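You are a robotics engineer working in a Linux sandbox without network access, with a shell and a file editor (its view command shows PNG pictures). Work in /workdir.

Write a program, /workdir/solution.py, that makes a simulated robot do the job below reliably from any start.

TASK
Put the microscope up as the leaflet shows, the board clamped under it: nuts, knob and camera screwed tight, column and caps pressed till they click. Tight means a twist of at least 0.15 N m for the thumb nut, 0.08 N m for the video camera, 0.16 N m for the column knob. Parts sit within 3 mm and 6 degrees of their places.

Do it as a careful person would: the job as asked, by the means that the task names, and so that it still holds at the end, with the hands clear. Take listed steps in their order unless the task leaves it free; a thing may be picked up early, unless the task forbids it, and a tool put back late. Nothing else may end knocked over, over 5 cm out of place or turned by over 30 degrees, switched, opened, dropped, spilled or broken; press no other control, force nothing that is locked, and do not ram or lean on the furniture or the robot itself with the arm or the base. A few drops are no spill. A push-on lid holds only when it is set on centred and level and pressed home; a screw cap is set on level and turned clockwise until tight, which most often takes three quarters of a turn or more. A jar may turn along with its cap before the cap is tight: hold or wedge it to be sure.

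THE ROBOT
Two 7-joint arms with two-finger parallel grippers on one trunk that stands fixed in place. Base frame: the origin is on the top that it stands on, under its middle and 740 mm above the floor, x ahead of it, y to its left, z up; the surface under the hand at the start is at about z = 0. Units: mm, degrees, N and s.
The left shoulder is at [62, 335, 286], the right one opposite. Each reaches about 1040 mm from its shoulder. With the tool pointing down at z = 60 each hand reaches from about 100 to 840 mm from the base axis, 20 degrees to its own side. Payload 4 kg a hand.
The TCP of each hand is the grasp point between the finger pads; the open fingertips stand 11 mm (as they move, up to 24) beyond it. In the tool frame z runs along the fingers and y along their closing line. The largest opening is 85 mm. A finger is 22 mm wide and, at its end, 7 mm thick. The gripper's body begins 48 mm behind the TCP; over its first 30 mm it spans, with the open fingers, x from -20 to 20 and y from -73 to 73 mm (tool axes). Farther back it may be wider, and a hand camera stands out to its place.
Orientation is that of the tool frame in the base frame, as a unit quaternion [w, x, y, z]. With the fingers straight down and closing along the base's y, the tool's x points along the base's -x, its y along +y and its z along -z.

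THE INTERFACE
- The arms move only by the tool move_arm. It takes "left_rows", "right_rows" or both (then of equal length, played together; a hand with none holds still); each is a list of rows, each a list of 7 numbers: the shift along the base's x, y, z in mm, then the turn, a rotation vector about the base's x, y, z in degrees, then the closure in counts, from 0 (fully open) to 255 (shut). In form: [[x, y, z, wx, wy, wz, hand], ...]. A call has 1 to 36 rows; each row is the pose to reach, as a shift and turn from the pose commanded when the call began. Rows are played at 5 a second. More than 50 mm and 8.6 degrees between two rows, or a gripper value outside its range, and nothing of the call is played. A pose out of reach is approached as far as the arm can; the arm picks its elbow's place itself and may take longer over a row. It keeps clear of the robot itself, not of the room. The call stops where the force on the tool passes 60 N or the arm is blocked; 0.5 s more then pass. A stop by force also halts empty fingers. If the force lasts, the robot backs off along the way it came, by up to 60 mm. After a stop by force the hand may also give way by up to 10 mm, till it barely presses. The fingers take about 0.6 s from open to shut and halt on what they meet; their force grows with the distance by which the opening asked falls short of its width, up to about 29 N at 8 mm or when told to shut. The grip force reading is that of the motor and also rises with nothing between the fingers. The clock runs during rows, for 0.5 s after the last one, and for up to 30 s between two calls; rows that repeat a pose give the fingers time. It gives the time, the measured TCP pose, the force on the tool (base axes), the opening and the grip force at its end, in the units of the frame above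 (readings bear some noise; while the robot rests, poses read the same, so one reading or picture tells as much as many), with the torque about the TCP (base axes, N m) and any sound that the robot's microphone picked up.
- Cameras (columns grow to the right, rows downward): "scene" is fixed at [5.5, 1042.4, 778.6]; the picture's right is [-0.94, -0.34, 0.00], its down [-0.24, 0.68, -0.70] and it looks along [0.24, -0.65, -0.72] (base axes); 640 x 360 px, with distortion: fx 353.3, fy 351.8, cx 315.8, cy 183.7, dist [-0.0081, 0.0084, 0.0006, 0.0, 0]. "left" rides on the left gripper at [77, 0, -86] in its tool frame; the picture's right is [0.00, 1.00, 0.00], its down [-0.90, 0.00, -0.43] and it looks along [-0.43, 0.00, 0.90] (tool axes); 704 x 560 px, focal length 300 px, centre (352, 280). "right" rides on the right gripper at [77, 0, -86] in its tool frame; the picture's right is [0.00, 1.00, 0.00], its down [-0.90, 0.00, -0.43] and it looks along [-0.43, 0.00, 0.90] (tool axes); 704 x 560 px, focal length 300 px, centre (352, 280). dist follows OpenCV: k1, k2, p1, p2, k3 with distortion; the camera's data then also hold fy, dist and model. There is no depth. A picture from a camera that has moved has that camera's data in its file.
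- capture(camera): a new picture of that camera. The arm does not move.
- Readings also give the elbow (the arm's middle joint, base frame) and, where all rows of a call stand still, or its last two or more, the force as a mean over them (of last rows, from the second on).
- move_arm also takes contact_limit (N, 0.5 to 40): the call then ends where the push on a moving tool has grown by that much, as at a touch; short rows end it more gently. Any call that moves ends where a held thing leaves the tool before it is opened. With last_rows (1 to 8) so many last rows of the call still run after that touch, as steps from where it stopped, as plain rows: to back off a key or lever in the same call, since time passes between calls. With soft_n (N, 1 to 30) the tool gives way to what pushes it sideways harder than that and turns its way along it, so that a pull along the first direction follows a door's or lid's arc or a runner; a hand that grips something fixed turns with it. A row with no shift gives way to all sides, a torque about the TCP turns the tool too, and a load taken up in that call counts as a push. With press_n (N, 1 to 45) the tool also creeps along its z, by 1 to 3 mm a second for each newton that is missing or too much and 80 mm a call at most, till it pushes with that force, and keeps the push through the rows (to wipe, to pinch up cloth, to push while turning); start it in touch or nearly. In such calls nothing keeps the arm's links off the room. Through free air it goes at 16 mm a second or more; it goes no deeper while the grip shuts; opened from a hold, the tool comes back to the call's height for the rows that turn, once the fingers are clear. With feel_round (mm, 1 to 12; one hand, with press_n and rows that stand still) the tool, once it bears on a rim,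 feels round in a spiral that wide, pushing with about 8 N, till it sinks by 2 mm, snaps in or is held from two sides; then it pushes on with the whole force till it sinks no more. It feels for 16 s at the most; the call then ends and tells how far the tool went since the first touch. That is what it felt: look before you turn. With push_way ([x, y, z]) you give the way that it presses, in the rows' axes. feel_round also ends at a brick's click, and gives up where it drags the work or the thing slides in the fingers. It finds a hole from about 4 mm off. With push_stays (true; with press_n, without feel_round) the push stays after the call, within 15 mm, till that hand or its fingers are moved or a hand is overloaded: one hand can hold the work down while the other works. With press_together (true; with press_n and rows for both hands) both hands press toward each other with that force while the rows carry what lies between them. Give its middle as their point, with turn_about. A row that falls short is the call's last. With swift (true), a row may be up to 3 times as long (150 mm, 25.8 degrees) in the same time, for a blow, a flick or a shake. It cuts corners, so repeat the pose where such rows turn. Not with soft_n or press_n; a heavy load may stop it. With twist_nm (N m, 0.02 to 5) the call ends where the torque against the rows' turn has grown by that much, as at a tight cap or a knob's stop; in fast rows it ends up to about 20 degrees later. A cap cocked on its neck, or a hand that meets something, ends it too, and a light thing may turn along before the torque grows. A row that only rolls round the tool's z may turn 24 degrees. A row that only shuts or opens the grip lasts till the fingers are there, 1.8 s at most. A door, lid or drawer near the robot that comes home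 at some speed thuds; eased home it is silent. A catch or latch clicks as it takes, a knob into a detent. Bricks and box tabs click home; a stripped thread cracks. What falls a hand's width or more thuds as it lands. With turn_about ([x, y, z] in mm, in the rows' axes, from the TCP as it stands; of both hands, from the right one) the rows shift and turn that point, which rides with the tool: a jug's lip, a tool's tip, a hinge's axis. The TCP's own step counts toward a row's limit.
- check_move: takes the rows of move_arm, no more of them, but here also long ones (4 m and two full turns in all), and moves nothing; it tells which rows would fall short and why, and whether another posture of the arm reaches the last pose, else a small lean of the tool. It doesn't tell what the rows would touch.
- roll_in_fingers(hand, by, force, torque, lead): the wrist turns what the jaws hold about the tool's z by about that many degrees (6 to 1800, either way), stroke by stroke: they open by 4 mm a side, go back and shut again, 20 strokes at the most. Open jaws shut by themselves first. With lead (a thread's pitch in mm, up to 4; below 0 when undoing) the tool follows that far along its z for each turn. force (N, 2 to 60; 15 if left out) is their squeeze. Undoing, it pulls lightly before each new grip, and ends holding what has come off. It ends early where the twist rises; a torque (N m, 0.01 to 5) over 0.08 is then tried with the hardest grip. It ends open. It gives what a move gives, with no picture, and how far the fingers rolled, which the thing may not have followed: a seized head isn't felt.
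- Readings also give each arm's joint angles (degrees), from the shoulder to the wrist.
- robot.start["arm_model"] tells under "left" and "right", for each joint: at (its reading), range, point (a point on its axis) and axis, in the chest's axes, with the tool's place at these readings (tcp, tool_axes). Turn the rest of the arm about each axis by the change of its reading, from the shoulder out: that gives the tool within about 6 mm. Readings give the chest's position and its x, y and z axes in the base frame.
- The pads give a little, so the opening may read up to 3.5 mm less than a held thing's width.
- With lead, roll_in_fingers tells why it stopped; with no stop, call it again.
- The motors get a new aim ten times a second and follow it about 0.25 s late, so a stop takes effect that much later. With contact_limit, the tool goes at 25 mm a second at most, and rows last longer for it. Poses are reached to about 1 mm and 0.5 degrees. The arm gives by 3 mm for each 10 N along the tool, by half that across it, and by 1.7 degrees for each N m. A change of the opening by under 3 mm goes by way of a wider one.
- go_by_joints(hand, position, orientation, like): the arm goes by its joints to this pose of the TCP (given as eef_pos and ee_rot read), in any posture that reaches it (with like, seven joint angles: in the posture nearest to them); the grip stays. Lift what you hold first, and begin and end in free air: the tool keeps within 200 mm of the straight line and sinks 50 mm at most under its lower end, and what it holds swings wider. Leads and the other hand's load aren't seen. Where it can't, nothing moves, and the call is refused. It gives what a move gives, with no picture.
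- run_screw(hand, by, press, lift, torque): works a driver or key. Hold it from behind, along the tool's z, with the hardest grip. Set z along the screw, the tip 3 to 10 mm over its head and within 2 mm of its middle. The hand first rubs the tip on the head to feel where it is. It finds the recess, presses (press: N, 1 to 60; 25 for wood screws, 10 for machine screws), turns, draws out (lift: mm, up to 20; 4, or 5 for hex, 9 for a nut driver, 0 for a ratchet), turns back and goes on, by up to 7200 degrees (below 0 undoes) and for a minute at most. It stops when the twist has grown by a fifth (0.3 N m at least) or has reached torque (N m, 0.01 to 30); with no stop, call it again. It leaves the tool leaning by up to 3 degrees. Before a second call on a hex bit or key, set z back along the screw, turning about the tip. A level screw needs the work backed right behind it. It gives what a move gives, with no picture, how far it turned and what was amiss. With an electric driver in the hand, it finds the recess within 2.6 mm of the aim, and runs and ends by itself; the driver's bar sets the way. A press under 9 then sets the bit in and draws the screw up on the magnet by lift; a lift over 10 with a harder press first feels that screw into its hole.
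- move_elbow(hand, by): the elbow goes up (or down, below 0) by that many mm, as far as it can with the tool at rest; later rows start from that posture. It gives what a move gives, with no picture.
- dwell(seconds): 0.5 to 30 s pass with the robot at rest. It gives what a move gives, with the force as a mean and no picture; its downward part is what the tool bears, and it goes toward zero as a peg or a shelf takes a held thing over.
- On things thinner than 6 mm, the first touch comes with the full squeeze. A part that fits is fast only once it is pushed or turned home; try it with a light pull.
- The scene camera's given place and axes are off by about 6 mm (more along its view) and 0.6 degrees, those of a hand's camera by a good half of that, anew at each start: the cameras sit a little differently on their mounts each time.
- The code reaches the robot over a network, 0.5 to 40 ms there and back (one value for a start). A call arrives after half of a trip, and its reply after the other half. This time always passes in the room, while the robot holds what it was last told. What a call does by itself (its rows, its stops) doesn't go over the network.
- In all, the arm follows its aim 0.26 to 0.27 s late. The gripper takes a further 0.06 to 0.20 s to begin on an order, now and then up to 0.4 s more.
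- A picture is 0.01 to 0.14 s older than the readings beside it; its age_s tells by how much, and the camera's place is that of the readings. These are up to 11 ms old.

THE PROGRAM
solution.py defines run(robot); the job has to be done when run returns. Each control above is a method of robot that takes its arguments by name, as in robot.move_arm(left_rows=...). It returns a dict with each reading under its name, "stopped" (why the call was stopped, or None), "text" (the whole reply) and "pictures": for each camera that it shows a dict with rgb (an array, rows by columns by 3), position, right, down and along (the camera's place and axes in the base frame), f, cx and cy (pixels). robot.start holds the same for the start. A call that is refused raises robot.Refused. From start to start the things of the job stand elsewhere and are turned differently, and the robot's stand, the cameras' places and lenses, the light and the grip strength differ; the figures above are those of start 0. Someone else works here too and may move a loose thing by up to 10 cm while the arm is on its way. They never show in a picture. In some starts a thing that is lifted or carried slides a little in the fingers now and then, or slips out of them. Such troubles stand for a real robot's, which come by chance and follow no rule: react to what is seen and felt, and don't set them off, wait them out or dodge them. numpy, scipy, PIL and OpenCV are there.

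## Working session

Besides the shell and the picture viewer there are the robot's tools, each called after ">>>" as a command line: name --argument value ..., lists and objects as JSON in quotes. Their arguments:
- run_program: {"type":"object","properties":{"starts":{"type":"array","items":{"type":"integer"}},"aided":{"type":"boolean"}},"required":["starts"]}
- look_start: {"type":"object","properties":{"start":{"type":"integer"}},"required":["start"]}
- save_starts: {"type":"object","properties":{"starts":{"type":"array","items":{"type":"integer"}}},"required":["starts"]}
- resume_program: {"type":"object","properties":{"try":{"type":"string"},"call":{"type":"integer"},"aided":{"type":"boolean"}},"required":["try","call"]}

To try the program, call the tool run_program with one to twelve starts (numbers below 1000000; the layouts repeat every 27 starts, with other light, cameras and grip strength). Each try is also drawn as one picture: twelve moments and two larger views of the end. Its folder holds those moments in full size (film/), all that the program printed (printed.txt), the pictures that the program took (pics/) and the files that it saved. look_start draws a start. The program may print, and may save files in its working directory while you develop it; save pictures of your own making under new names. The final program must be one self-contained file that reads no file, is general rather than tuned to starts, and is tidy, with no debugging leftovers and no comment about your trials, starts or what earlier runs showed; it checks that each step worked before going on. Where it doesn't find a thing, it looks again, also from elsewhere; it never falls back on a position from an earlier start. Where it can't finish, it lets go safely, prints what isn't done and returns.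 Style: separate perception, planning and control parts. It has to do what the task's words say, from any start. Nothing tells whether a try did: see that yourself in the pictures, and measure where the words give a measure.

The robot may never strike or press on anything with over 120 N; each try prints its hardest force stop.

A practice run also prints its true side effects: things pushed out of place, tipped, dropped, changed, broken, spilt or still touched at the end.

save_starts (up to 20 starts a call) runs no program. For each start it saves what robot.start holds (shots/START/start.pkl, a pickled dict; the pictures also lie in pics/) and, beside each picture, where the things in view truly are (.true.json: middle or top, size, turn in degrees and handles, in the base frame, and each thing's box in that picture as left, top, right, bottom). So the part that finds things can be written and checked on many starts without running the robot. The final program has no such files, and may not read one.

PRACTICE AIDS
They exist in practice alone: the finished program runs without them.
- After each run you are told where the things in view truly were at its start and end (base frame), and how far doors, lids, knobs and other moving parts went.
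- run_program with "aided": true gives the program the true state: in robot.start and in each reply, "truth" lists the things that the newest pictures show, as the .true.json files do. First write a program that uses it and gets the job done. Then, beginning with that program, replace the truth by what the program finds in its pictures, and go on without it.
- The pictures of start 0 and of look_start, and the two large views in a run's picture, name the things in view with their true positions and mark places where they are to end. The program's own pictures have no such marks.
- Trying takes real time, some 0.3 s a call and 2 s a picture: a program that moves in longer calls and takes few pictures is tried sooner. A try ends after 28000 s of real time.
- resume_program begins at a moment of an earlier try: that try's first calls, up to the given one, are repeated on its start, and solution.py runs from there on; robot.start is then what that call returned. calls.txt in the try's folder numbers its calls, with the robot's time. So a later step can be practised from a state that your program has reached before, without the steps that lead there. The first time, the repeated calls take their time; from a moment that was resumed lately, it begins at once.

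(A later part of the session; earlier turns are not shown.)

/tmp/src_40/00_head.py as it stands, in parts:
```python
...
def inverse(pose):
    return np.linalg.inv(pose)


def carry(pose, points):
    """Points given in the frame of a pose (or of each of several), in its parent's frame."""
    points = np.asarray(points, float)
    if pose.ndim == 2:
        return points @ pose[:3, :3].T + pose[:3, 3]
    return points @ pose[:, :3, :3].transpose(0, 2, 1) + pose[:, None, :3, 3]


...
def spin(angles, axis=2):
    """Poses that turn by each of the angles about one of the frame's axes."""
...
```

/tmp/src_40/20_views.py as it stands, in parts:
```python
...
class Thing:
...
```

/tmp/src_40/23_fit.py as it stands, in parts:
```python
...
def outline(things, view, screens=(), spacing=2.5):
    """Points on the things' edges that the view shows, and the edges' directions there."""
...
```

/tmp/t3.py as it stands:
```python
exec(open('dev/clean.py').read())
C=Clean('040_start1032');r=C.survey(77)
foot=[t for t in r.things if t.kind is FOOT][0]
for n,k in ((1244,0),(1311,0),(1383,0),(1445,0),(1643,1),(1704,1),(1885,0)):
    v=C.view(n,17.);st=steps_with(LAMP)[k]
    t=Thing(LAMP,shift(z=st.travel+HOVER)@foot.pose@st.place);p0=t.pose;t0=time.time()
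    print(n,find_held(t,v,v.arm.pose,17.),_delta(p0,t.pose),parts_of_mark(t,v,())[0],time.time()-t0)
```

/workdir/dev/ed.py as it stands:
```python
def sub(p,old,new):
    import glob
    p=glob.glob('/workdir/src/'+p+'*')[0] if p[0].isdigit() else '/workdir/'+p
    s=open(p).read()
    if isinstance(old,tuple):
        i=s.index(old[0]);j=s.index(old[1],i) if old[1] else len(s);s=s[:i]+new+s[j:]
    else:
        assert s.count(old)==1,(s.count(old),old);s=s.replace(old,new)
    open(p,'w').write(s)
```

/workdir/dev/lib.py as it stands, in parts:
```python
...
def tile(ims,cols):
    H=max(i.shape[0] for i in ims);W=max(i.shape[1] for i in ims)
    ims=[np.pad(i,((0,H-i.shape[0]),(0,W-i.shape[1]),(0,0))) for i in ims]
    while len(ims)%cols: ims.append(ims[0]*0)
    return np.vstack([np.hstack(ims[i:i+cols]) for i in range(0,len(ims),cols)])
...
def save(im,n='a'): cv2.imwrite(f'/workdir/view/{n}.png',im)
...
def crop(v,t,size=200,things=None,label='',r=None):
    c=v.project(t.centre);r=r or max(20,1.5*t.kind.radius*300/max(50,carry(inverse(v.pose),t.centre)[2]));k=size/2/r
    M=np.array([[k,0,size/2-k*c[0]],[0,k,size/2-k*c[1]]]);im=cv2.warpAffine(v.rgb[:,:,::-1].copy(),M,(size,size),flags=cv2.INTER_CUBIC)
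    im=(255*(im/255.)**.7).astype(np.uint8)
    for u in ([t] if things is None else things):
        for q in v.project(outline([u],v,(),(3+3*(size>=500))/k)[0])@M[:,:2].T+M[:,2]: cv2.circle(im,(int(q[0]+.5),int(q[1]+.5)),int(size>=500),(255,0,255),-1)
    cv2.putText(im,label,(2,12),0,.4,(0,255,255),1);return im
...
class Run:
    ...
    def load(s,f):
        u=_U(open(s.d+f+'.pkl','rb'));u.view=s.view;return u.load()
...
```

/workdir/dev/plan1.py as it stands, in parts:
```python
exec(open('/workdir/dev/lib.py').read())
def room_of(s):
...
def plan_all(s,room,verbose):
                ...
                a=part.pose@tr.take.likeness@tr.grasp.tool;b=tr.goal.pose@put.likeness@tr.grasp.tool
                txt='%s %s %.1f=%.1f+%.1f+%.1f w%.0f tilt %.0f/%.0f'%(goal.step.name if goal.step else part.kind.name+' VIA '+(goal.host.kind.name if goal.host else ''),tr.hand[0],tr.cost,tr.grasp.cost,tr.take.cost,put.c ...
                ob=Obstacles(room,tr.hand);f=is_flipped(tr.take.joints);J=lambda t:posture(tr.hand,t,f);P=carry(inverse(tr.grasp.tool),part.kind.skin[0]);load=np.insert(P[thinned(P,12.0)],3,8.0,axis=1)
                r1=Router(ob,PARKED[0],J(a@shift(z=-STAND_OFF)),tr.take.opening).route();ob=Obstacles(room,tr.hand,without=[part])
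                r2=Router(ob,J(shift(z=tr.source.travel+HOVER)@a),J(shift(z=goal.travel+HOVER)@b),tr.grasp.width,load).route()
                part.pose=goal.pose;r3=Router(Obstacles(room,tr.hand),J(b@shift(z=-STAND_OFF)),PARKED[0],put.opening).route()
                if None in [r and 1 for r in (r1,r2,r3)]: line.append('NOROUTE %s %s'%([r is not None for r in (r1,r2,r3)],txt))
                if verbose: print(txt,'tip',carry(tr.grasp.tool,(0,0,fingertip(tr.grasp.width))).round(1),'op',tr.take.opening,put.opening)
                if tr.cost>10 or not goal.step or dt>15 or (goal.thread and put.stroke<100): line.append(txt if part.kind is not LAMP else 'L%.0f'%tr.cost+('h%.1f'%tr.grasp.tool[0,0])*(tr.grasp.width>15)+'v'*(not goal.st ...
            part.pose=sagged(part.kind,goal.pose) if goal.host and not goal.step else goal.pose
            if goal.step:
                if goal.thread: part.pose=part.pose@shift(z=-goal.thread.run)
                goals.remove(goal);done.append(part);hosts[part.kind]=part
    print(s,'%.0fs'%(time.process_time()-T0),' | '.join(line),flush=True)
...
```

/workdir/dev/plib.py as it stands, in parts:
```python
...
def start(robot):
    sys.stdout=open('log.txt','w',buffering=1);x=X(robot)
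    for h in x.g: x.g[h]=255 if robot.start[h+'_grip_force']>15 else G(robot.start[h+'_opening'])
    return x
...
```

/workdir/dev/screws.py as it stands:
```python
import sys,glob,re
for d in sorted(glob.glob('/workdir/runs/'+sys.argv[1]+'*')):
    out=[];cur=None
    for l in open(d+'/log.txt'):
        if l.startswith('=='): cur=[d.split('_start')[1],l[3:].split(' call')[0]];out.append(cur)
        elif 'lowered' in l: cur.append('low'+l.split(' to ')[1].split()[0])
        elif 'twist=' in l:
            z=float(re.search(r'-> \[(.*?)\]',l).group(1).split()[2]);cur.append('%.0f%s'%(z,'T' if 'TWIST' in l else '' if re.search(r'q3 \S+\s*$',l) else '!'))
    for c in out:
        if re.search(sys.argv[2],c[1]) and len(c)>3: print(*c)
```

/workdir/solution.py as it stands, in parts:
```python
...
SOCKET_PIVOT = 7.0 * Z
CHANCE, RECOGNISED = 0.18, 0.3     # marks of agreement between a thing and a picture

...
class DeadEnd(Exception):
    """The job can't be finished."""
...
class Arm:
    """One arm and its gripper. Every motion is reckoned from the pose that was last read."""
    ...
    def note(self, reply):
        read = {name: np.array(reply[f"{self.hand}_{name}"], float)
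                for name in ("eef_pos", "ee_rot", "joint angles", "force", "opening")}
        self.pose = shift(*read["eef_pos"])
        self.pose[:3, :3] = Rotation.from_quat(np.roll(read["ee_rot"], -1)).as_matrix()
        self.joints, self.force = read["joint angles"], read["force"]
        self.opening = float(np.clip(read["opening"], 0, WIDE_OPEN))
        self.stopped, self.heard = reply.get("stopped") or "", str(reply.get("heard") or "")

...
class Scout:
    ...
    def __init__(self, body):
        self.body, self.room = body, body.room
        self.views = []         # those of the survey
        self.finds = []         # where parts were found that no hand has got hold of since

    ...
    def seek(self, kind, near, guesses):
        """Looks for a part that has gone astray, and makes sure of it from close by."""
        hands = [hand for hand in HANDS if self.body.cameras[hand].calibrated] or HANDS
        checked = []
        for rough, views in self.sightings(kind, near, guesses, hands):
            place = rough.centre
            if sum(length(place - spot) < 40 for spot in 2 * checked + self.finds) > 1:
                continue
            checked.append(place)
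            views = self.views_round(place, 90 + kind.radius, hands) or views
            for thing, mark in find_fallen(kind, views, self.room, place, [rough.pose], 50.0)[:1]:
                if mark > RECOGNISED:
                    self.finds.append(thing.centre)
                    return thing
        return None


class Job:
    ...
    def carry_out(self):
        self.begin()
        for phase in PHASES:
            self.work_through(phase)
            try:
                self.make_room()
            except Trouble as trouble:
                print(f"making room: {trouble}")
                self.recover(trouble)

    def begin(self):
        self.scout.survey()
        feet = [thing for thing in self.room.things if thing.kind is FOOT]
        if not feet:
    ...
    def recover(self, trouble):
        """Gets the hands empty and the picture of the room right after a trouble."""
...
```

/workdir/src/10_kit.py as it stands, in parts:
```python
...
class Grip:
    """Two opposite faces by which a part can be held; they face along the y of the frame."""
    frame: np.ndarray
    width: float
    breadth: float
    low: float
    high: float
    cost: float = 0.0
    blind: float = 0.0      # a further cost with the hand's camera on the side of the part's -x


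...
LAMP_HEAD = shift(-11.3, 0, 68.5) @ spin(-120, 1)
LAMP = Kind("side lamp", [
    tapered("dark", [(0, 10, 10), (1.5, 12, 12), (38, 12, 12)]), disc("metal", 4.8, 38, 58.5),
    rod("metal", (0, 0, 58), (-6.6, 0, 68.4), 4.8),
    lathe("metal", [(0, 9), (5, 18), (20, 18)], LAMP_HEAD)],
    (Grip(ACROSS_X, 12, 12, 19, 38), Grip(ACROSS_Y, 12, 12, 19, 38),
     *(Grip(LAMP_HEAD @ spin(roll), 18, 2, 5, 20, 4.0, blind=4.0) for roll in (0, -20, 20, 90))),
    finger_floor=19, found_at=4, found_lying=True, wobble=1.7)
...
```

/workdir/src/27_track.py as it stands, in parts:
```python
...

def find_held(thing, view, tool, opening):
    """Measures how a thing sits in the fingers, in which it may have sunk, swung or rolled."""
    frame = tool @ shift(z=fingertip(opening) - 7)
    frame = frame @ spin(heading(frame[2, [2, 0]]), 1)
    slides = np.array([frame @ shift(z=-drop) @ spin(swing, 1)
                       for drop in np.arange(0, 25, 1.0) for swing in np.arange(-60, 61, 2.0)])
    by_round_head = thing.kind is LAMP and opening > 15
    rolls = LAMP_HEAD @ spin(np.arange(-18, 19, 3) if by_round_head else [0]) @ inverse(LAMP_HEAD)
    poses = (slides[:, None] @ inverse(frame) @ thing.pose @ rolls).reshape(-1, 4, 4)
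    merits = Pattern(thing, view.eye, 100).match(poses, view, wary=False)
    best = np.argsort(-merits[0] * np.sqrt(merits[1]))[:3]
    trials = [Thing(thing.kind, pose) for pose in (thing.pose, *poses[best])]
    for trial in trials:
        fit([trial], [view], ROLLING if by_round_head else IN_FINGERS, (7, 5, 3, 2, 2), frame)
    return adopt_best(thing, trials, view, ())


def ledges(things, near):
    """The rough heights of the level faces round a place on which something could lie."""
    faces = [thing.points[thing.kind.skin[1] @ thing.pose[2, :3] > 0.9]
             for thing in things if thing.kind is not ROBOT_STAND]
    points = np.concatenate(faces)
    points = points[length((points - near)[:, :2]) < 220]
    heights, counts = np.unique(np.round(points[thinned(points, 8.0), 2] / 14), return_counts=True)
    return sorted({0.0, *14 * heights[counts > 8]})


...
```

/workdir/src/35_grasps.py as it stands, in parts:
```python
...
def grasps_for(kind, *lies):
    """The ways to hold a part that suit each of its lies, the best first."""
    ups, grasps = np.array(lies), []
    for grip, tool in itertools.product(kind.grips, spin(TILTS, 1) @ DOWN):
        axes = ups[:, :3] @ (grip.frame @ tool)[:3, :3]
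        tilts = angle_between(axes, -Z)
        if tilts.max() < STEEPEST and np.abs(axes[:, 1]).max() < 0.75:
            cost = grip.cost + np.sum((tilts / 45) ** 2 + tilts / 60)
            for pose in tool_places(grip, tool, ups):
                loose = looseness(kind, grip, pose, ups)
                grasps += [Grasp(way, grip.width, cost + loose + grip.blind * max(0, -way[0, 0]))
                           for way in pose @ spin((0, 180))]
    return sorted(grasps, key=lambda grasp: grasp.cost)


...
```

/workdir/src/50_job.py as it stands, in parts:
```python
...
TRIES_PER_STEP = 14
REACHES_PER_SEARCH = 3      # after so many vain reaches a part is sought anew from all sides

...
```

```bash
cd /workdir; cat > /tmp/t7.py <<'E'
exec(open('dev/lib.py').read())
new=find_held;s=open('/tmp/src_40/27_track.py').read();exec(s[s.index('def find_held'):s.index('def ledges')]);old=find_held
A=[];B=[]
for d,n in (('039_start555',94),('039_start563',103),('039_start551',115),('039_start544',97),('037_start320',103),('039_start545',97),('037_start429',91),('039_start564',95),('037_start320',92)):
    a=Run(d).load(f'held{n}');v=a[1];tool=inverse(a[0].pose)@a[2]
    t=Thing(LAMP,a[0].pose);P=outline([t],v)[0];z=carry(inverse(t.pose),P)[:,2]
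    print(d,n,'tool z',tool[:3,2],'at',tool[:3,3],'foot in tool',carry(inverse(tool),np.array([[0,0,0],[0,0,38.]])).round().tolist(),'base pts',(z<38).sum(),(z<15).sum())
    if len(A)<5:
      for f,o in ((old,A),(new,B)):
        t=Thing(LAMP,a[0].pose);f(t,*a[1:]);o.append(crop(v,a[0],300,things=[t],label=f'{d[-3:]} {n}'))
save(tile(A+B,5))
E
python /tmp/t7.py; for s in 555 563 551; do grep -n "lowered side lamp\|held.*side lamp" runs/039_start$s/log.txt | cut -c1-120; done; grep -n "77" src/15_arm.py
```

```text
039_start555 94 tool z [-0.72 -0.09 -0.69] at [-19.34  -0.04  63.74] foot in tool [[-55.0, 22.0, 30.0], [-30.0, 11.0, 4.0]] base pts 8 0
039_start563 103 tool z [-0.28 -0.24 -0.93] at [-24.29   3.38  71.74] foot in tool [[-40.0, 22.0, 61.0], [-31.0, 11.0, 25.0]] base pts 0 0
039_start551 115 tool z [-0.27  0.22 -0.94] at [-20.37  -1.72  69.62] foot in tool [[36.0, 18.0, 60.0], [27.0, 9.0, 25.0]] base pts 52 31
039_start544 97 tool z [-0. -1. -0.] at [-21.81  17.3   62.43] foot in tool [[12.0, 65.0, 17.0], [-7.0, 32.0, 17.0]] base pts 101 52
037_start320 103 tool z [ 0.06  0.31 -0.95] at [-24.88  -5.96  79.58] foot in tool [[-16.0, -22.0, 79.0], [-21.0, -11.0, 43.0]] base pts 31 27
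039_start545 97 tool z [ 0.06  0.31 -0.95] at [-25.39  -5.67  78.36] foot in tool [[-17.0, -22.0, 78.0], [-21.0, -11.0, 42.0]] base pts 25 21
037_start429 91 tool z [ 0.11 -0.99  0.06] at [-27.04  18.48  59.41] foot in tool [[9.0, 65.0, 18.0], [-10.0, 32.0, 20.0]] base pts 96 51
039_start564 95 tool z [ 0.22 -0.97  0.13] at [-28.98  20.06  58.29] foot in tool [[9.0, 65.0, 18.0], [-9.0, 32.0, 23.0]] base pts 98 53
037_start320 92 tool z [ 0.06  0.31 -0.95] at [-22.87  -4.49  76.07] foot in tool [[15.0, 22.0, 75.0], [19.0, 11.0, 39.0]] base pts 48 26
1112:   held v86 side lamp True marks 0.40 0.34 0.34 0.33 delta [-0.5 -0.5  0.9 -0.6  1.3  0.1]
1135:   lowered side lamp to 2.4 side [1.8 0.5]
1156:   held v88 side lamp True marks 0.47 0.49 0.49 0.49 delta [ 1.4  0.  -2.2  0.  -2.6  0.3]
1176:   lowered side lamp to 0.8 side [ 1.9 -1.8]
1206:   held v91 side lamp True marks 0.60 0.59 0.64 0.62 delta [ 0.6 -0.3 -0.7 -0.4 -0.7  0.1]
1214:   lowered side lamp to 0.3 side [ 0.1 -0.6]
1235:   held v93 side lamp False marks 0.29 0.33 0.32 0.28 delta [ 0. -0.  0.  0. -0.  0.]
1237:   held v94 side lamp True marks 0.28 0.22 0.30 0.35 delta [-2.  -2.1 -0.6 -0.8  2.3 -2.8]
1268:   lowered side lamp to -1.4 side [ 1.9 -3.3]
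1294:   held v101 side lamp True marks 0.34 0.34 0.34 0.34 delta [-0.1  0.2 -0.1  0.4  0.1 -0.1]
1320:   lowered side lamp to -1.7 side [ 2.5 -1. ]
1346:   held v103 side lamp False marks 0.27 0.27 0.28 0.27 delta [ 0.  0.  0.  0. -0. -0.]
1348:   held v104 side lamp True marks 0.31 0.29 0.31 0.32 delta [ 0.4 -0.7 -0.2 -1.3 -0.5  1.3]
1359:   lowered side lamp to 3.1 side [1.3 0.2]
1383:   held v106 side lamp True marks 0.51 0.43 0.46 0.49 delta [-0.1  2.6  1.4  4.3  0.  -0. ]
1414:   lowered side lamp to -2.1 side [ 1.8 -2.6]
1437:   held v109 side lamp True marks 0.56 0.57 0.56 0.57 delta [ 0.5 -0.1 -0.1  1.3 -0.9 -0.2]
1443:   lowered side lamp to -0.1 side [-0.4  0.8]
1465:   held v111 side lamp True marks 0.52 0.52 0.53 0.53 delta [ 0.3  0.1 -0.2  0.3 -0.4  0.3]
1510:   lowered side lamp to 3.4 side [-0.3  2. ]
1210:   held v110 side lamp True marks 0.45 0.45 0.34 0.45 delta [-0.1  0.3  0.1  0.1  0.5  0.2]
1220:   lowered side lamp to 0.5 side [ 0.4 -1. ]
1242:   held v112 side lamp True marks 0.46 0.46 0.47 0.46 delta [ 0.7 -0.8 -0.2 -1.2 -0.9 -0.1]
1254:   lowered side lamp to 0.5 side [-0.1 -0.5]
1281:   held v114 side lamp True marks 0.40 0.18 0.25 0.20 delta [ 0.6  3.8  1.3  2.4 -0.6  4. ]
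1351:   lowered side lamp to 5.0 side [-3.  -4.8]
1355:   held v115 side lamp True marks 0.34 0.29 0.25 0.24 delta [ 0.4  4.3 -0.3  4.  -0.5  0.9]
1390:   lowered side lamp to 2.7 side [ 0.1 -5. ]
1411:   held v118 side lamp True marks 0.51 0.51 0.51 0.51 delta [ 0.1 -0.3  0.   0.6 -0.   0. ]
1417:   lowered side lamp to 1.4 side [-0.  -0.2]
1440:   held v120 side lamp True marks 0.48 0.48 0.49 0.48 delta [ 0.9 -0.7 -0.3 -1.4 -1.5 -0.1]
1484:   lowered side lamp to 5.9 side [ 1.1 -0.8]
1488:   held v121 side lamp True marks 0.30 0.47 0.51 0.48 delta [-0.2 -0.2 -5.5 -1.   0.3  0.2]
1519:   lowered side lamp to 0.5 side [0.5 0.1]
```

View /workdir/view/a.png

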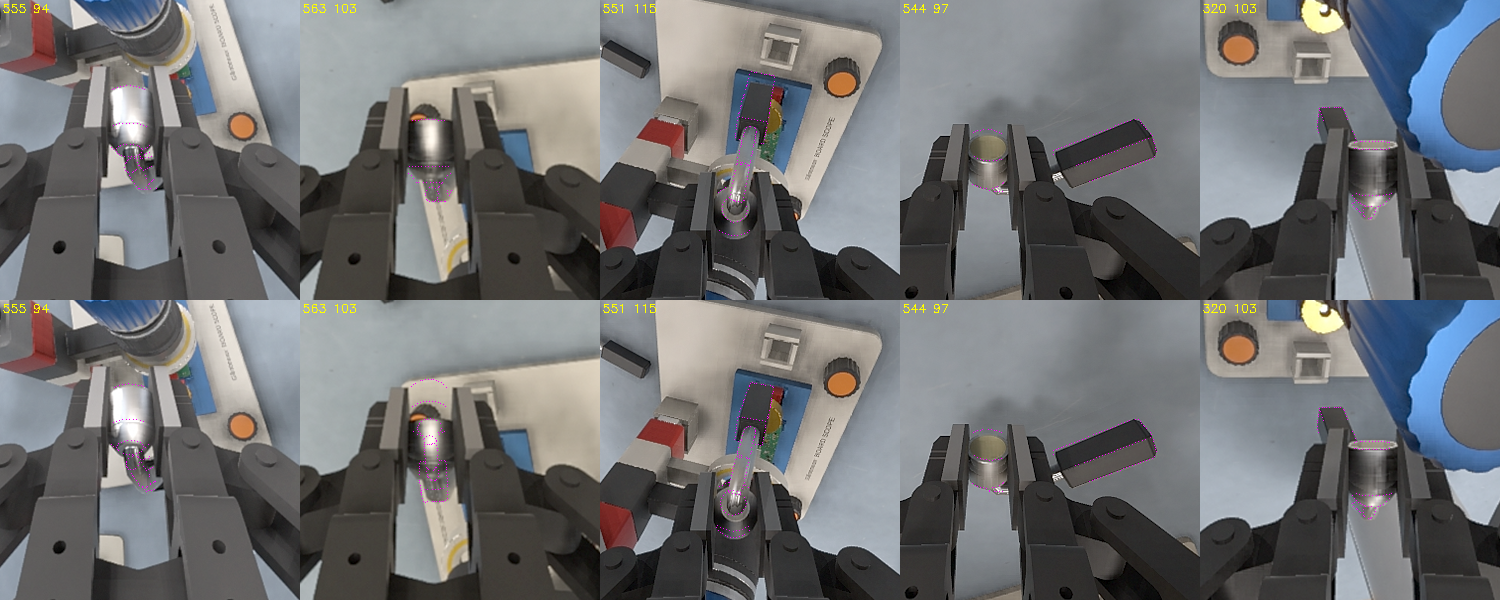

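```bash
cd /workdir; python - <<'E'
exec(open('dev/ed.py').read())
sub('27','''    rolls = LAMP_HEAD @ spin(np.arange(-18, 19, 3) if by_round_head else [0]) @ inverse(LAMP_HEAD)
''','''    most = 18 * (by_round_head and not hides_lower_end(inverse(thing.pose) @ tool))
    rolls = LAMP_HEAD @ spin(np.arange(-most, most + 1, 3)) @ inverse(LAMP_HEAD)
''')
sub('27','''def find_held(''','''def hides_lower_end(tool):
    """Whether a tool, given in a part's frame, has its fingers between its camera and that end."""
    return inverse(tool)[0, 3] < -25


def find_held(''')
sub('10',"# a further cost with the hand's camera on the side of the part's -x","# a further cost if the hand's camera can't see the part's lower end")
sub('10','blind=4.0','blind=6.0')
sub('35','grip.blind * max(0, -way[0, 0]))','grip.blind * hides_lower_end(way))')
E
sed -i "s/'h%.1f'%tr.grasp.tool\[0,0\]/'h%.0f'%inverse(tr.grasp.tool)[0,3]/" dev/plan1.py
(python /tmp/t3.py; timeout 200 python dev/plan1.py 15 6 23 26) > /tmp/p2 2>&1 & timeout 200 python dev/plan1.py 4 7 8 9 10 > /tmp/p1 2>&1; wait; cat /tmp/p2 /tmp/p1; awk 'length>100' src/*.py
```

```text
1244 True [-9.4   7.89 -5.94  4.26  9.1   6.24] mark 0.46 share 0.83 colours 0.83 n 150 1.0128812789916992
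1311 True [-6.66  6.23 -2.5   4.57  6.7   3.01] mark 0.49 share 0.83 colours 0.80 n 150 0.5496294498443604
1383 True [-6.84  6.85 -1.9   4.72  6.73  4.74] mark 0.48 share 0.81 colours 0.84 n 150 0.5467996597290039
1445 True [-6.95  6.21 -2.16  4.74  7.01  2.95] mark 0.49 share 0.83 colours 0.82 n 150 0.6297461986541748
1643 True [-6.21  6.39 -2.18  4.6   6.16  3.51] mark 0.43 share 0.83 colours 0.73 n 150 0.540027379989624
1704 True [-7.29  7.87 -4.91  4.49  7.    5.69] mark 0.38 share 0.83 colours 0.75 n 150 0.5447998046875
1885 True [-4.06 -0.02 -2.28 -0.94  3.68  2.1 ] mark 0.34 share 0.39 colours 0.71 n 140 0.06661725044250488
15 20s logic board r 10.8=8.9+1.5+0.4 w28 tilt 35/35 0.9s | L17v | L20v | L11h55
6 39s L23v | L10h35 | L11
23 10s aside | L19v | L10v
26 42s L24v
4 31s L24v | L19v | L23h12v | L12
7 13s L17v | L11
8 14s L15v
9 62s L25v | L13v | L18v | L14v
10 42s L22v | L18v | L13v
```

```bash
cd /workdir; TMAX=3300 ./mk; tail -3 solution.py | cut -c1-100
```

```text
    except SystemExit: pass
    except Exception: traceback.print_exc(file=sys.stdout)
    print('END t %.0f cpu %.0f mb %d'%(R.t,time.process_time(),__import__('resource').getrusage(0).r
```

>>> run_program --starts '[1029,1032]'

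```text
start 1029: the program ran to its end; ended at 2625 s after 1328 calls; force stops 0; side effects: none; picture: runs/041_start1029/film.png
truly, at the start (base frame, mm): microscope foot middle [310.0, -137.0, 20.0], turned -50.0 degrees; stage plate middle [157.0, -26.0, 6.0], turned -60.0 degrees; logic board middle [38.0, 105.0, 15.0], turned -20.0 degrees; board clamp middle [241.0, 23.0, 5.0], turned -41.0 degrees; column spacer middle [120.0, -156.0, 12.0], turned -157.0 degrees; board clamp middle [309.0, 65.0, 5.0], turned 119.0 degrees; column spacer middle [7.0, -97.0, 12.0], turned -105.0 degrees; ring light middle [404.0, -285.0, 12.0], turned 127.0 degrees; lens arm middle [520.0, -352.0, 15.0], turned -39.0 degrees; zoom lens middle [430.0, -452.0, 38.0], turned 82.0 degrees; screen bracket middle [566.0, -228.0, 10.0], turned -45.0 degrees; small screen middle [705.0, -257.0, 55.0], turned -47.0 degrees; side lamp middle [496.0, -65.0, 8.0], turned 152.0 degrees; side lamp middle [472.0, -135.0, 8.0], turned 25.0 degrees; thumb nut middle [381.0, -19.0, 7.0], turned 69.0 degrees; dimmer cap middle [84.0, 242.0, 8.0], turned -50.0 degrees
truly, at the end (base frame, mm): microscope foot middle [309.0, -136.0, 20.0], turned -50.0 degrees; stage plate middle [297.0, -146.0, 20.0], turned -50.0 degrees; logic board middle [297.0, -146.0, 25.0], turned -50.0 degrees; board clamp middle [322.0, -175.0, 27.0], turned -50.0 degrees; column spacer middle [351.0, -100.0, 134.0], turned 130.0 degrees; board clamp middle [272.0, -116.0, 27.0], turned 130.0 degrees; column spacer middle [351.0, -100.0, 56.0], turned 130.0 degrees; ring light middle [318.0, -128.0, 79.0], turned -50.0 degrees; lens arm middle [321.0, -126.0, 106.0], turned -50.0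 degrees; zoom lens middle [297.0, -145.0, 111.0], turned -124.0 degrees; screen bracket middle [382.0, -138.0, 155.0], turned -50.0 degrees; small screen middle [407.0, -169.0, 196.0], turned -49.0 degrees; side lamp middle [253.0, -93.0, 51.0], turned 130.0 degrees; side lamp middle [342.0, -198.0, 51.0], turned -50.0 degrees; thumb nut middle [324.0, -178.0, 38.0], turned 33.0 degrees; dimmer cap middle [219.0, -118.0, 22.0], turned 45.0 degrees
The microscope is put up. END t 2625 cpu 209 mb 266

start 1032: the program ran to its end; ended at 2561 s after 1341 calls; force stops 0; side effects: none; picture: runs/041_start1032/film.png
truly, at the start (base frame, mm): microscope foot middle [202.0, -75.0, 20.0], turned -129.0 degrees; stage plate middle [208.0, 124.0, 6.0], turned 173.0 degrees; logic board middle [265.0, 214.0, 15.0], turned -96.0 degrees; board clamp middle [456.0, -91.0, 5.0], turned 61.0 degrees; column spacer middle [80.0, 194.0, 12.0], turned 65.0 degrees; board clamp middle [454.0, -24.0, 5.0], turned 43.0 degrees; column spacer middle [244.0, 369.0, 12.0], turned -84.0 degrees; ring light middle [253.0, -252.0, 12.0], turned -98.0 degrees; lens arm middle [286.0, -350.0, 15.0], turned -90.0 degrees; zoom lens middle [361.0, -517.0, 38.0], turned -176.0 degrees; screen bracket middle [384.0, -329.0, 10.0], turned -89.0 degrees; small screen middle [463.0, -418.0, 55.0], turned -90.0 degrees; side lamp middle [361.0, -456.0, 8.0], turned -66.0 degrees; side lamp middle [275.0, -434.0, 8.0], turned 17.0 degrees; thumb nut middle [519.0, 332.0, 7.0], turned -68.0 degrees; dimmer cap middle [357.0, -73.0, 8.0], turned -70.0 degrees
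truly, at the end (base frame, mm): microscope foot middle [199.0, -74.0, 20.0], turned -129.0 degrees; stage plate middle [188.0, -64.0, 20.0], turned -129.0 degrees; logic board middle [188.0, -65.0, 25.0], turned -129.0 degrees; board clamp middle [212.0, -35.0, 27.0], turned 51.0 degrees; column spacer middle [242.0, -108.0, 56.0], turned 51.0 degrees; board clamp middle [164.0, -94.0, 27.0], turned -129.0 degrees; column spacer middle [241.0, -108.0, 134.0], turned -128.0 degrees; ring light middle [208.0, -82.0, 79.0], turned -129.0 degrees; lens arm middle [211.0, -84.0, 106.0], turned -129.0 degrees; zoom lens middle [187.0, -65.0, 111.0], turned -67.0 degrees; screen bracket middle [211.0, -147.0, 155.0], turned -129.0 degrees; small screen middle [185.0, -178.0, 195.0], turned -129.0 degrees; side lamp middle [230.0, -11.0, 51.0], turned 51.0 degrees; side lamp middle [144.0, -118.0, 51.0], turned -129.0 degrees; thumb nut middle [161.0, -97.0, 38.0], turned -159.0 degrees; dimmer cap middle [109.0, -94.0, 22.0], turned -38.0 degrees
The microscope is put up. END t 2561 cpu 185 mb 537
```

```bash
cd /workdir; for d in runs/040_* runs/041_* runs/039_*; do echo $d $(stat -c %y $d/film.png | cut -c12-19) $(stat -c %y $d/pics/000_left.png | cut -c12-19) $(stat -c %y $d/solution.py | cut -c12-19) $(wc -l < $d/calls.txt); done; ./tr 041 | cut -c1-170 | head -40; grep -n "lowered side lamp\|held.*side lamp" runs/041_start1032/log.txt | cut -c1-130; python dev/screws.py 041 . | cut -c1-200
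```

```text
runs/040_start1027 00:00:00 00:00:00 04:53:55 1185
runs/040_start1028 00:00:00 00:00:00 04:53:28 1213
runs/040_start1029 00:00:00 00:00:00 04:53:54 222
runs/040_start1032 00:00:00 00:00:00 04:54:18 3036
runs/040_start1033 00:00:00 00:00:00 04:53:28 1078
runs/040_start1038 00:00:00 00:00:00 04:53:28 1169
runs/040_start1039 00:00:00 00:00:00 04:53:53 1412
runs/040_start1040 00:00:00 00:00:00 04:53:27 1369
runs/040_start1045 00:00:00 00:00:00 04:54:18 1335
runs/040_start1047 00:00:00 00:00:00 04:53:52 1224
runs/041_start1029 00:00:00 00:00:00 07:23:58 1328
runs/041_start1032 00:00:00 00:00:00 07:23:58 1341
runs/039_start540 00:00:00 00:00:00 03:46:04 1345
runs/039_start544 00:00:00 00:00:00 03:45:18 1151
runs/039_start545 00:00:00 00:00:00 03:45:41 1296
runs/039_start549 00:00:00 00:00:00 03:45:18 1266
runs/039_start550 00:00:00 00:00:00 03:45:17 1161
runs/039_start551 00:00:00 00:00:00 03:45:18 1449
runs/039_start555 00:00:00 00:00:00 03:45:40 1204
runs/039_start558 00:00:00 00:00:00 03:45:38 1137
runs/039_start563 00:00:00 00:00:00 03:46:05 1403
runs/039_start564 00:00:00 00:00:00 03:45:39 1170
start1029: column: the column slipped out of the fingers|lower spacer: the fingers didn't get hold of the part|lower spacer: the part lies differently than it was seen|
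start1032: logic board: the logic board slipped out of the fingers|logic board: the fingers didn't get hold of the part|2 logic board: the part isn't to be felt where it 
1259:   held v135 side lamp True marks 0.50 0.52 0.49 0.57 delta [-0.1  2.5 -1.5  4.4  0.5  0.2]
1288:   lowered side lamp to 1.3 side [-3.   2.8]
1319:   held v137 side lamp True marks 0.20 0.50 0.50 0.51 delta [-5.1  4.7 -2.6  1.9  5.1  5.2]
1321:   held v138 side lamp True marks 0.23 0.44 0.45 0.45 delta [-5.   4.8 -2.5  1.8  5.1  5.7]
1324:   held v139 side lamp True marks 0.53 0.54 0.53 0.52 delta [ 0.1 -0.  -0.   0.2 -0.  -0.6]
1346:   lowered side lamp to -0.9 side [1.7 1.8]
1377:   held v142 side lamp True marks 0.50 0.50 0.51 0.51 delta [-0.2  0.3 -2.1  0.6  0.5 -0.1]
1396:   lowered side lamp to -1.0 side [-0.8 -1. ]
1029 right thumb nut low-0.2 63 64 64 63 63 62 61 61 62 61 61 60 59 59 59 59T 58T
1029 left thumb nut low1.1 64 64 64 63 62 62 61 62 62 61 60 60 59 60 59 58T 59T
1029 column knob low0.3 205 204 204 203 203 202 202 201 201 201 199 200 198 199 198 197T 198T
1029 video camera low-0.5 180 180 180 179 179 178 177 178T 176T
1032 right thumb nut low-0.0 64 63 64 63 63 62 62 62 61 60 61 60 59 60 59 58T 59T
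1032 left thumb nut low2.4 65 63 63 63 63 63 62 61 61 61 60 60 59 59 59 58 59T 58T
1032 column knob low0.9 207 204 204 204 203 202 202 201 200 201 201 200 198 198 198 198T 198T
1032 video camera low-3.2 178 179 180 179 178 178 177 178T 177T
```

```bash
cd /workdir; awk '/^== logic board/{p=1} /^== right board clamp/{p=0} p' runs/041_start1032/log.txt | grep -v "^   #.* J \|^   #.*x\[.*\]  -> .*q3 -\?[0-9]*  *$" | cut -c1-210 | head -70
```

```text
== logic board call 90 t 212 cpu 36
  PLAN logic board  right cost 3.8 w 28 z [   0.    0. -100.] tip [0.  0.  0.4] from [264.7 214.1  14.1] 0s
   again v28 logic board True marks 0.78 0.37 0.78 delta [ 0.5 -0.1 -0.  -0.   0.   0.1]
   #96 222 r 15x[ -0.1 0.9 -58.3 -0.2 0. 0.1 123. ] conta=3.5 -> [265.  213.4  39.6] F [-0.8  0.5  0. ] Tz -0.01 op 44.0 g0 q3 -1  
   #98 224 r 4x[ 0.2 -0.3 -4. 0. -0. 0.1 123. ] conta=3.5 -> [264.2 213.6  36.9] F [ 0.  -0.6  0. ] Tz 0.02 op 44.0 g0 q3 -1  
   #100 228 r 12x[ 0. 0. 45. 0. 0. -0. 255.] conta=9.0 -> [264.5 212.9  81.9] F [-1.  -0.6  0.3] Tz -0.03 op 28.3 g45 q3 -2  
   held v29 logic board True marks 0.39 0.39 0.39 0.38 delta [-0.1 -0.2  0.1 -0.3  0.8  0.5]
   measure v29 foot True marks 0.71 delta [ 0.1  0.3 -0.   0.  -0.  -0. ]
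   exact stage plate [-0.7 -0.2 -0.   0.  -0.1 -0.7]
   #104 234 r 4x[ 0.1 0.3 -14. -0.3 -0.3 0.1 255. ] conta=3.5 -> [188.7 -64.2  54.2] F [-0.5  0.6  0. ] Tz 0.02 op 0.0 g34 q3 1 the held thing left the tool; the commanded pose is now the  
logic board: the logic board slipped out of the fingers
== logic board call 106 t 238 cpu 37
   fallen v33 x4 0.60 [181. -57.  27.] [ 0. -0. 10.]; 0.60 [181. -57.  27.] [ 0. -0. 10.]; 3s
   fallen v37 x4 0.62 [181. -56.  27.] [ 0. -0. 10.]; 0.62 [181. -56.  27.] [ 0. -0. 10.]; 2s
  SEEK logic board [189.  -64.1  32.4] v37 (array([180.8, -56.3,  27.1]), array([ 0., -0.,  1.]))
  PLAN logic board  left cost 3.3 w 28 z [   0.    0. -100.] tip [0.  0.  0.4] from [180.8 -56.3  27.1] 0s
   again v38 logic board True marks 0.74 0.37 delta [ 0.6 -0.2 -0.  -0.  -0.  -0.2]
   #134 309 l 15x[ 0.5 -0.5 -58.1 -0.1 -0. -0.1 123. ] conta=3.5 -> [180.1 -58.   53. ] F [0.2 0.3 0.2] Tz 0.01 op 44.5 g0 q3 0  
   #136 311 l 4x[ -0.2 -0.2 -3.8 -0.1 -0. -0.1 123. ] conta=3.5 -> [180.2 -56.3  49. ] F [ 0.8 -0.5  0. ] Tz 0.03 op 44.5 g0 q3 -0  
logic board: the fingers didn't get hold of the part
== logic board call 139 t 316 cpu 44
  PLAN logic board  left cost 3.0 w 28 z [   0.    0. -100.] tip [0.  0.  0.4] from [180.3 -56.6  27.1] 0s
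   again v39 logic board False marks 0.16 0.13 delta [ 0. -0.  0.  0. -0.  0.]
   #146 334 l 15x[ 0.1 0.8 -58.3 -0.3 0.1 -0.4 123. ] conta=3.5 -> [180.1 -56.1  53.2] F [-0.5 -0.8 -0.1] Tz -0.03 op 44.4 g0 q3 -2  
   #149 336 l 4x[ -0.1 0.6 -4.3 0.2 -0.4 0.1 123. ] conta=3.5 -> [179.4 -56.5  48.7] F [-0.1 -0.1  0.1] Tz 0.01 op 44.4 g0 q3 -2  
logic board: the part isn't to be felt where it was thought to be
== logic board call 152 t 341 cpu 44
   fallen v43 x4 0.60 [185. -62.  24.] [ 0. -0. 10.]; 0.59 [186. -62.  27.] [ 0. -0. 10.]; 3s
   fallen v47 x4 0.63 [186. -62.  27.] [-0. -0. 10.]; 0.63 [186. -62.  27.] [-0. -0. 10.]; 2s
  SEEK logic board [180.3 -56.6  27.1] v47 (array([185.5, -61.8,  27.1]), array([-0., -0.,  1.]))
  PLAN logic board  left cost 3.0 w 28 z [   0.    0. -100.] tip [0.  0.  0.4] from [185.5 -61.8  27.1] 0s
   again v48 logic board True marks 0.57 0.30 delta [-0.7  0.3 -0.  -0.  -0.  -0.7]
   #187 437 l 15x[ 0.3 -0. -56.8 -0.4 -0.3 0.2 123. ] conta=3.5 -> [185.7 -61.6  53.3] F [-0.2 -0.6 -0.3] Tz -0.04 op 44.1 g0 q3 -2  
   #188 438 l 4x[ 0. -0.1 -4.1 0.2 0.2 -0.3 123. ] conta=3.5 -> [185.3 -61.6  49.2] F [0.5 0.6 0. ] Tz -0.02 op 44.1 g0 q3 -2  
logic board: the part isn't to be felt where it was thought to be
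== logic board call 191 t 443 cpu 51
   fallen v52 x4 0.77 [191. -65.  24.] [-0. -0. 10.]; 0.77 [191. -65.  24.] [ 0. -0. 10.]; 3s
   fallen v56 x4 0.74 [190. -66.  24.] [ 0.  0. 10.]; 0.74 [190. -66.  24.] [ 0.  0. 10.]; 3s
   fallen v60 x4 0.70 [191. -66.  27.] [ 0.  0. 10.]; 0.70 [190. -65.  24.] [ 0.  0. 10.]; 4s
   fallen v64 x4 0.72 [190. -66.  24.] [-0. -0. 10.]; 0.72 [190. -66.  24.] [-0. -0. 10.]; 2s
   fallen v68 x4 0.71 [190. -66.  24.] [-0. -0. 10.]; 0.72 [190. -65.  24.] [-0. -0. 10.]; 2s
   fallen v71 x3 0.77 [190. -65.  24.] [-0. -0. 10.]; 0.71 [192. -64.  27.] [-0. -0. 10.]; 1s
   fallen v74 x3 2s
   fallen v77 x3 0.62 [190. -65.  25.] [ -0.  -0. -10.]; 0.46 [188. -64.  27.] [ 0. -0. 10.]; 3s
   fallen v81 x4 0.72 [191. -66.  24.] [ 0. -0. 10.]; 0.72 [191. -65.  24.] [ 0. -0. 10.]; 2s
  SEEK logic board [186.2 -61.5  27.1] v81 (array([191.5, -65.9,  24.1]), array([ 0., -0.,  1.]))
  PLAN logic board  left cost 3.0 w 28 z [   0.    0. -100.] tip [0.  0.  0.4] from [191.5 -65.9  24.1] 0s
   again v82 logic board True marks 0.77 0.36 delta [-0.8 -0.8 -0.  -0.   0.   0.5]
   #295 661 l 15x[ -0.2 0.6 -58.2 0.1 0.1 0. 123. ] conta=3.5 -> [190.3 -63.8  49.1] F [-0.2  0.   0.2] Tz 0.00 op 44.2 g0 q3 -2  
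   #298 664 l 4x[ -0.4 -0.1 -4.4 -0.5 -0.4 0. 123. ] conta=3.5 -> [190.5 -65.   45.4] F [ 0.3 -0.2  0.5] Tz -0.02 op 44.2 g0 q3 -2  
   #300 668 l 12x[ 0. 0. 45. 0. 0. 0. 255.] conta=9.0 -> [190.4 -64.9  91. ] F [-0.2 -0.2 -0.2] Tz 0.01 op 28.3 g45 q3 -3  
   held v83 logic board True marks 0.52 0.52 0.52 0.52 delta [ 0.1  0.   0.9  0.1 -1.2 -0.1]
   measure v83 foot True marks 0.65 delta [-2.   0.8  0.   0.  -0.  -0.2]
   exact stage plate [-0.   0.2 -0.  -0.   0.1  0. ]
   #304 672 l 4x[ -0.3 -0.1 -15.4 0.3 -0. 0. 255. ] conta=3.5 -> [190.9 -64.7  52.7] F [ 0.2 -0.9 -0.5] Tz 0.02 op 28.3 g45 q3 -2  
   #308 676 l 9x[ 0. 0. -10.7 0. -0. -0. 255. ] conta=3.5 -> [190.4 -65.1  46.2] F [ 0.1 -0.2  1.2] Tz -0.01 op 28.3 g45 q3 -2 TOUCH 
   lowered logic board to 1.2 side [ 0.  -0.3]
   #309 678 l 6x[ 0. 0. 0. -0. -0. 0. 255.] press=1.0 -> [190.3 -65.2  46.1] F [-0.2  1.7  2. ] Tz -0.02 op 28.3 g45 q3 -2  
   measure v84 foot True marks 0.66 0.21 delta [ 0.8 -0.  -0.   0.  -0.   0.1]
   exact stage plate [-0.7  0.2 -0.1  0.  -0.1  0.1]
   sits v84 logic board True marks 0.76 0.76 0.76 0.75 0.75 delta [ 0.   0.1  0.   0.8 -0.4  0.1]
logic board: done
```

```bash
cd /workdir; python - <<'E'
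exec(open('dev/ed.py').read())
sub('50','''                    self.finds.append(thing.centre)
''','''                    self.finds += [] if mark > CERTAIN else [thing.centre]
''')
sub('50',"# where parts were found that no hand has got hold of since","# the places of uncertain finds that no hand has got hold of since")
sub('27',"CHANCE, RECOGNISED = 0.18, 0.3     # marks","CHANCE, RECOGNISED, CERTAIN = 0.18, 0.3, 0.55       # marks")
sub('40','''        self.joints, self.force = read["joint angles"], read["force"]
''','''        self.joints, self.force, self.time = read["joint angles"], read["force"], reply["time_s"]
''')
sub('50','''                self.recover(trouble)
                if isinstance(trouble, NoWay):
''','''                self.recover(trouble)
                if max(arm.time for arm in self.body.arms.values()) > PATIENCE:
                    raise DeadEnd("too much time has gone on troubles") from None
                if isinstance(trouble, NoWay):
''')
sub('50','''REACHES_PER_SEARCH = 3 ''','''PATIENCE = 4500.0           # s, after which a trouble ends the job
REACHES_PER_SEARCH = 3 ''')
E
cat src/[0-9]*.py > solution.py; python -c "
import solution,pickle;s=pickle.load(open('shots/0/start.pkl','rb'));print(repr(s['time_s']))
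class R: start=s
print(solution.Arm(R,'left').time)"; awk 'length>100' solution.py; cp solution.py /tmp/final_42.py; rm -rf /tmp/src_42; cp -r src /tmp/src_42; diff /tmp/final_40.py solution.py
python -c "
for l in [0,4,5,8,10,15,17,20,23,25]: print(2025+l, (2025+l)%27, end='; ')"
```

```text
0.0
0.0
CHANCE, RECOGNISED, CERTAIN = 0.18, 0.3, 0.55       # marks of agreement between a thing and a picture
254a255
>     blind: float = 0.0      # a further cost if the hand's camera can't see the part's lower end
411c412,413
<     (Grip(ACROSS_Y, 28, 22, 0, 4),), finger_floor=0.4, found_at=12)
---
>     (Grip(ACROSS_Y, 28, 22, 0, 4), Grip(ACROSS_X, 52, 28, 0, 4, 3.0)), finger_floor=0.4,
>     found_at=12)
451c453
<      *(Grip(LAMP_HEAD @ spin(roll), 18, 2, 5, 20, 4.0) for roll in (0, -20, 20, 90))),
---
>      *(Grip(LAMP_HEAD @ spin(roll), 18, 2, 5, 20, 4.0, blind=6.0) for roll in (0, -20, 20, 90))),
1292c1294,1295
< CHANCE, RECOGNISED = 0.18, 0.3     # marks of agreement between a thing and a picture
---
> PROPPED_LAMPS = list(shift(z=17) @ spin((-20, -33, -46), 1))    # on the foot, leaning on the head
> CHANCE, RECOGNISED, CERTAIN = 0.18, 0.3, 0.55       # marks of agreement between a thing and a picture
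1365a1369,1373
> def hides_lower_end(tool):
>     """Whether a tool, given in a part's frame, has its fingers between its camera and that end."""
>     return inverse(tool)[0, 3] < -25
> 
> 
1367c1375
<     """Measures how a thing sits in the fingers, in which it may have sunk or swung."""
---
>     """Measures how a thing sits in the fingers, in which it may have sunk, swung or rolled."""
1372c1380,1383
<     poses = slides @ inverse(frame) @ thing.pose
---
>     by_round_head = thing.kind is LAMP and opening > 15
>     most = 18 * (by_round_head and not hides_lower_end(inverse(thing.pose) @ tool))
>     rolls = LAMP_HEAD @ spin(np.arange(-most, most + 1, 3)) @ inverse(LAMP_HEAD)
>     poses = (slides[:, None] @ inverse(frame) @ thing.pose @ rolls).reshape(-1, 4, 4)
1376d1386
<     by_round_head = thing.kind is LAMP and opening > 15
1418a1429
>     rests += PROPPED_LAMPS * (kind is LAMP)
1451a1463,1465
>     def bears(self, part):
>         return length((part.centre - self.foot.centre)[:2]) < FOOT.radius and part.centre[2] > 18
> 
1822c1836,1837
<                 grasps += [Grasp(pose @ flip, grip.width, cost + loose) for flip in spin((0, 180))]
---
>                 grasps += [Grasp(way, grip.width, cost + loose + grip.blind * hides_lower_end(way))
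>                            for way in pose @ spin((0, 180))]
2119c2134
<         self.joints, self.force = read["joint angles"], read["force"]
---
>         self.joints, self.force, self.time = read["joint angles"], read["force"], reply["time_s"]
2453a2469,2470
> PATIENCE = 4500.0           # s, after which a trouble ends the job
> REACHES_PER_SEARCH = 3      # after so many vain reaches a part is sought anew from all sides
2462c2479
<         self.finds = []         # where parts were found that no hand has got hold of since
---
>         self.finds = []         # the places of uncertain finds that no hand has got hold of since
2550c2567
<                     self.finds.append(thing.centre)
---
>                     self.finds += [] if mark > CERTAIN else [thing.centre]
2565a2583
>         self.reaches = 0        # how often a hand has reached for a part since one last got hold
2599a2618,2619
>                 if max(arm.time for arm in self.body.arms.values()) > PATIENCE:
>                     raise DeadEnd("too much time has gone on troubles") from None
2612c2632,2635
<             transfer = (plan_transfer(self.room, self.body.tolls(), parts, goal)
---
>             in_the_way = [part for part in parts if self.assembly.bears(part)]
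>             others = [part for part in parts if part not in in_the_way]
>             transfer = (plan_transfer(self.room, self.body.tolls(), in_the_way, goal)
>                         or plan_transfer(self.room, self.body.tolls(), others, goal)
2661a2685,2686
>         self.reaches += 1
>         in_doubt = self.reaches % REACHES_PER_SEARCH == 0
2666a2692,2693
>             if in_doubt:
>                 raise Lost(part, "the views of the part don't agree")
2671,2672c2698,2699
<             if not seen:
<                 raise Lost(part, "the part is neither to be seen nor to be felt where it was")
---
>             if in_doubt or not seen:
>                 raise Lost(part, "the part isn't to be felt where it was thought to be")
2674c2701
<         self.scout.finds.clear()
---
>         self.reaches, self.scout.finds = 0, []
2025 0; 2029 4; 2030 5; 2033 8; 2035 10; 2040 15; 2042 17; 2045 20; 2048 23; 2050 25; 
```

```bash
cd /workdir; sed -i 's/0.55       # marks of agreement between a thing and a picture/0.55   # how well a thing and a picture agree/' src/27_track.py; cat src/[0-9]*.py > solution.py; python -c "import solution"; awk 'length>100' solution.py; cp solution.py /tmp/final_42.py; cp src/* /tmp/src_42/; wc -l solution.py
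```

```text
2881 solution.py
```

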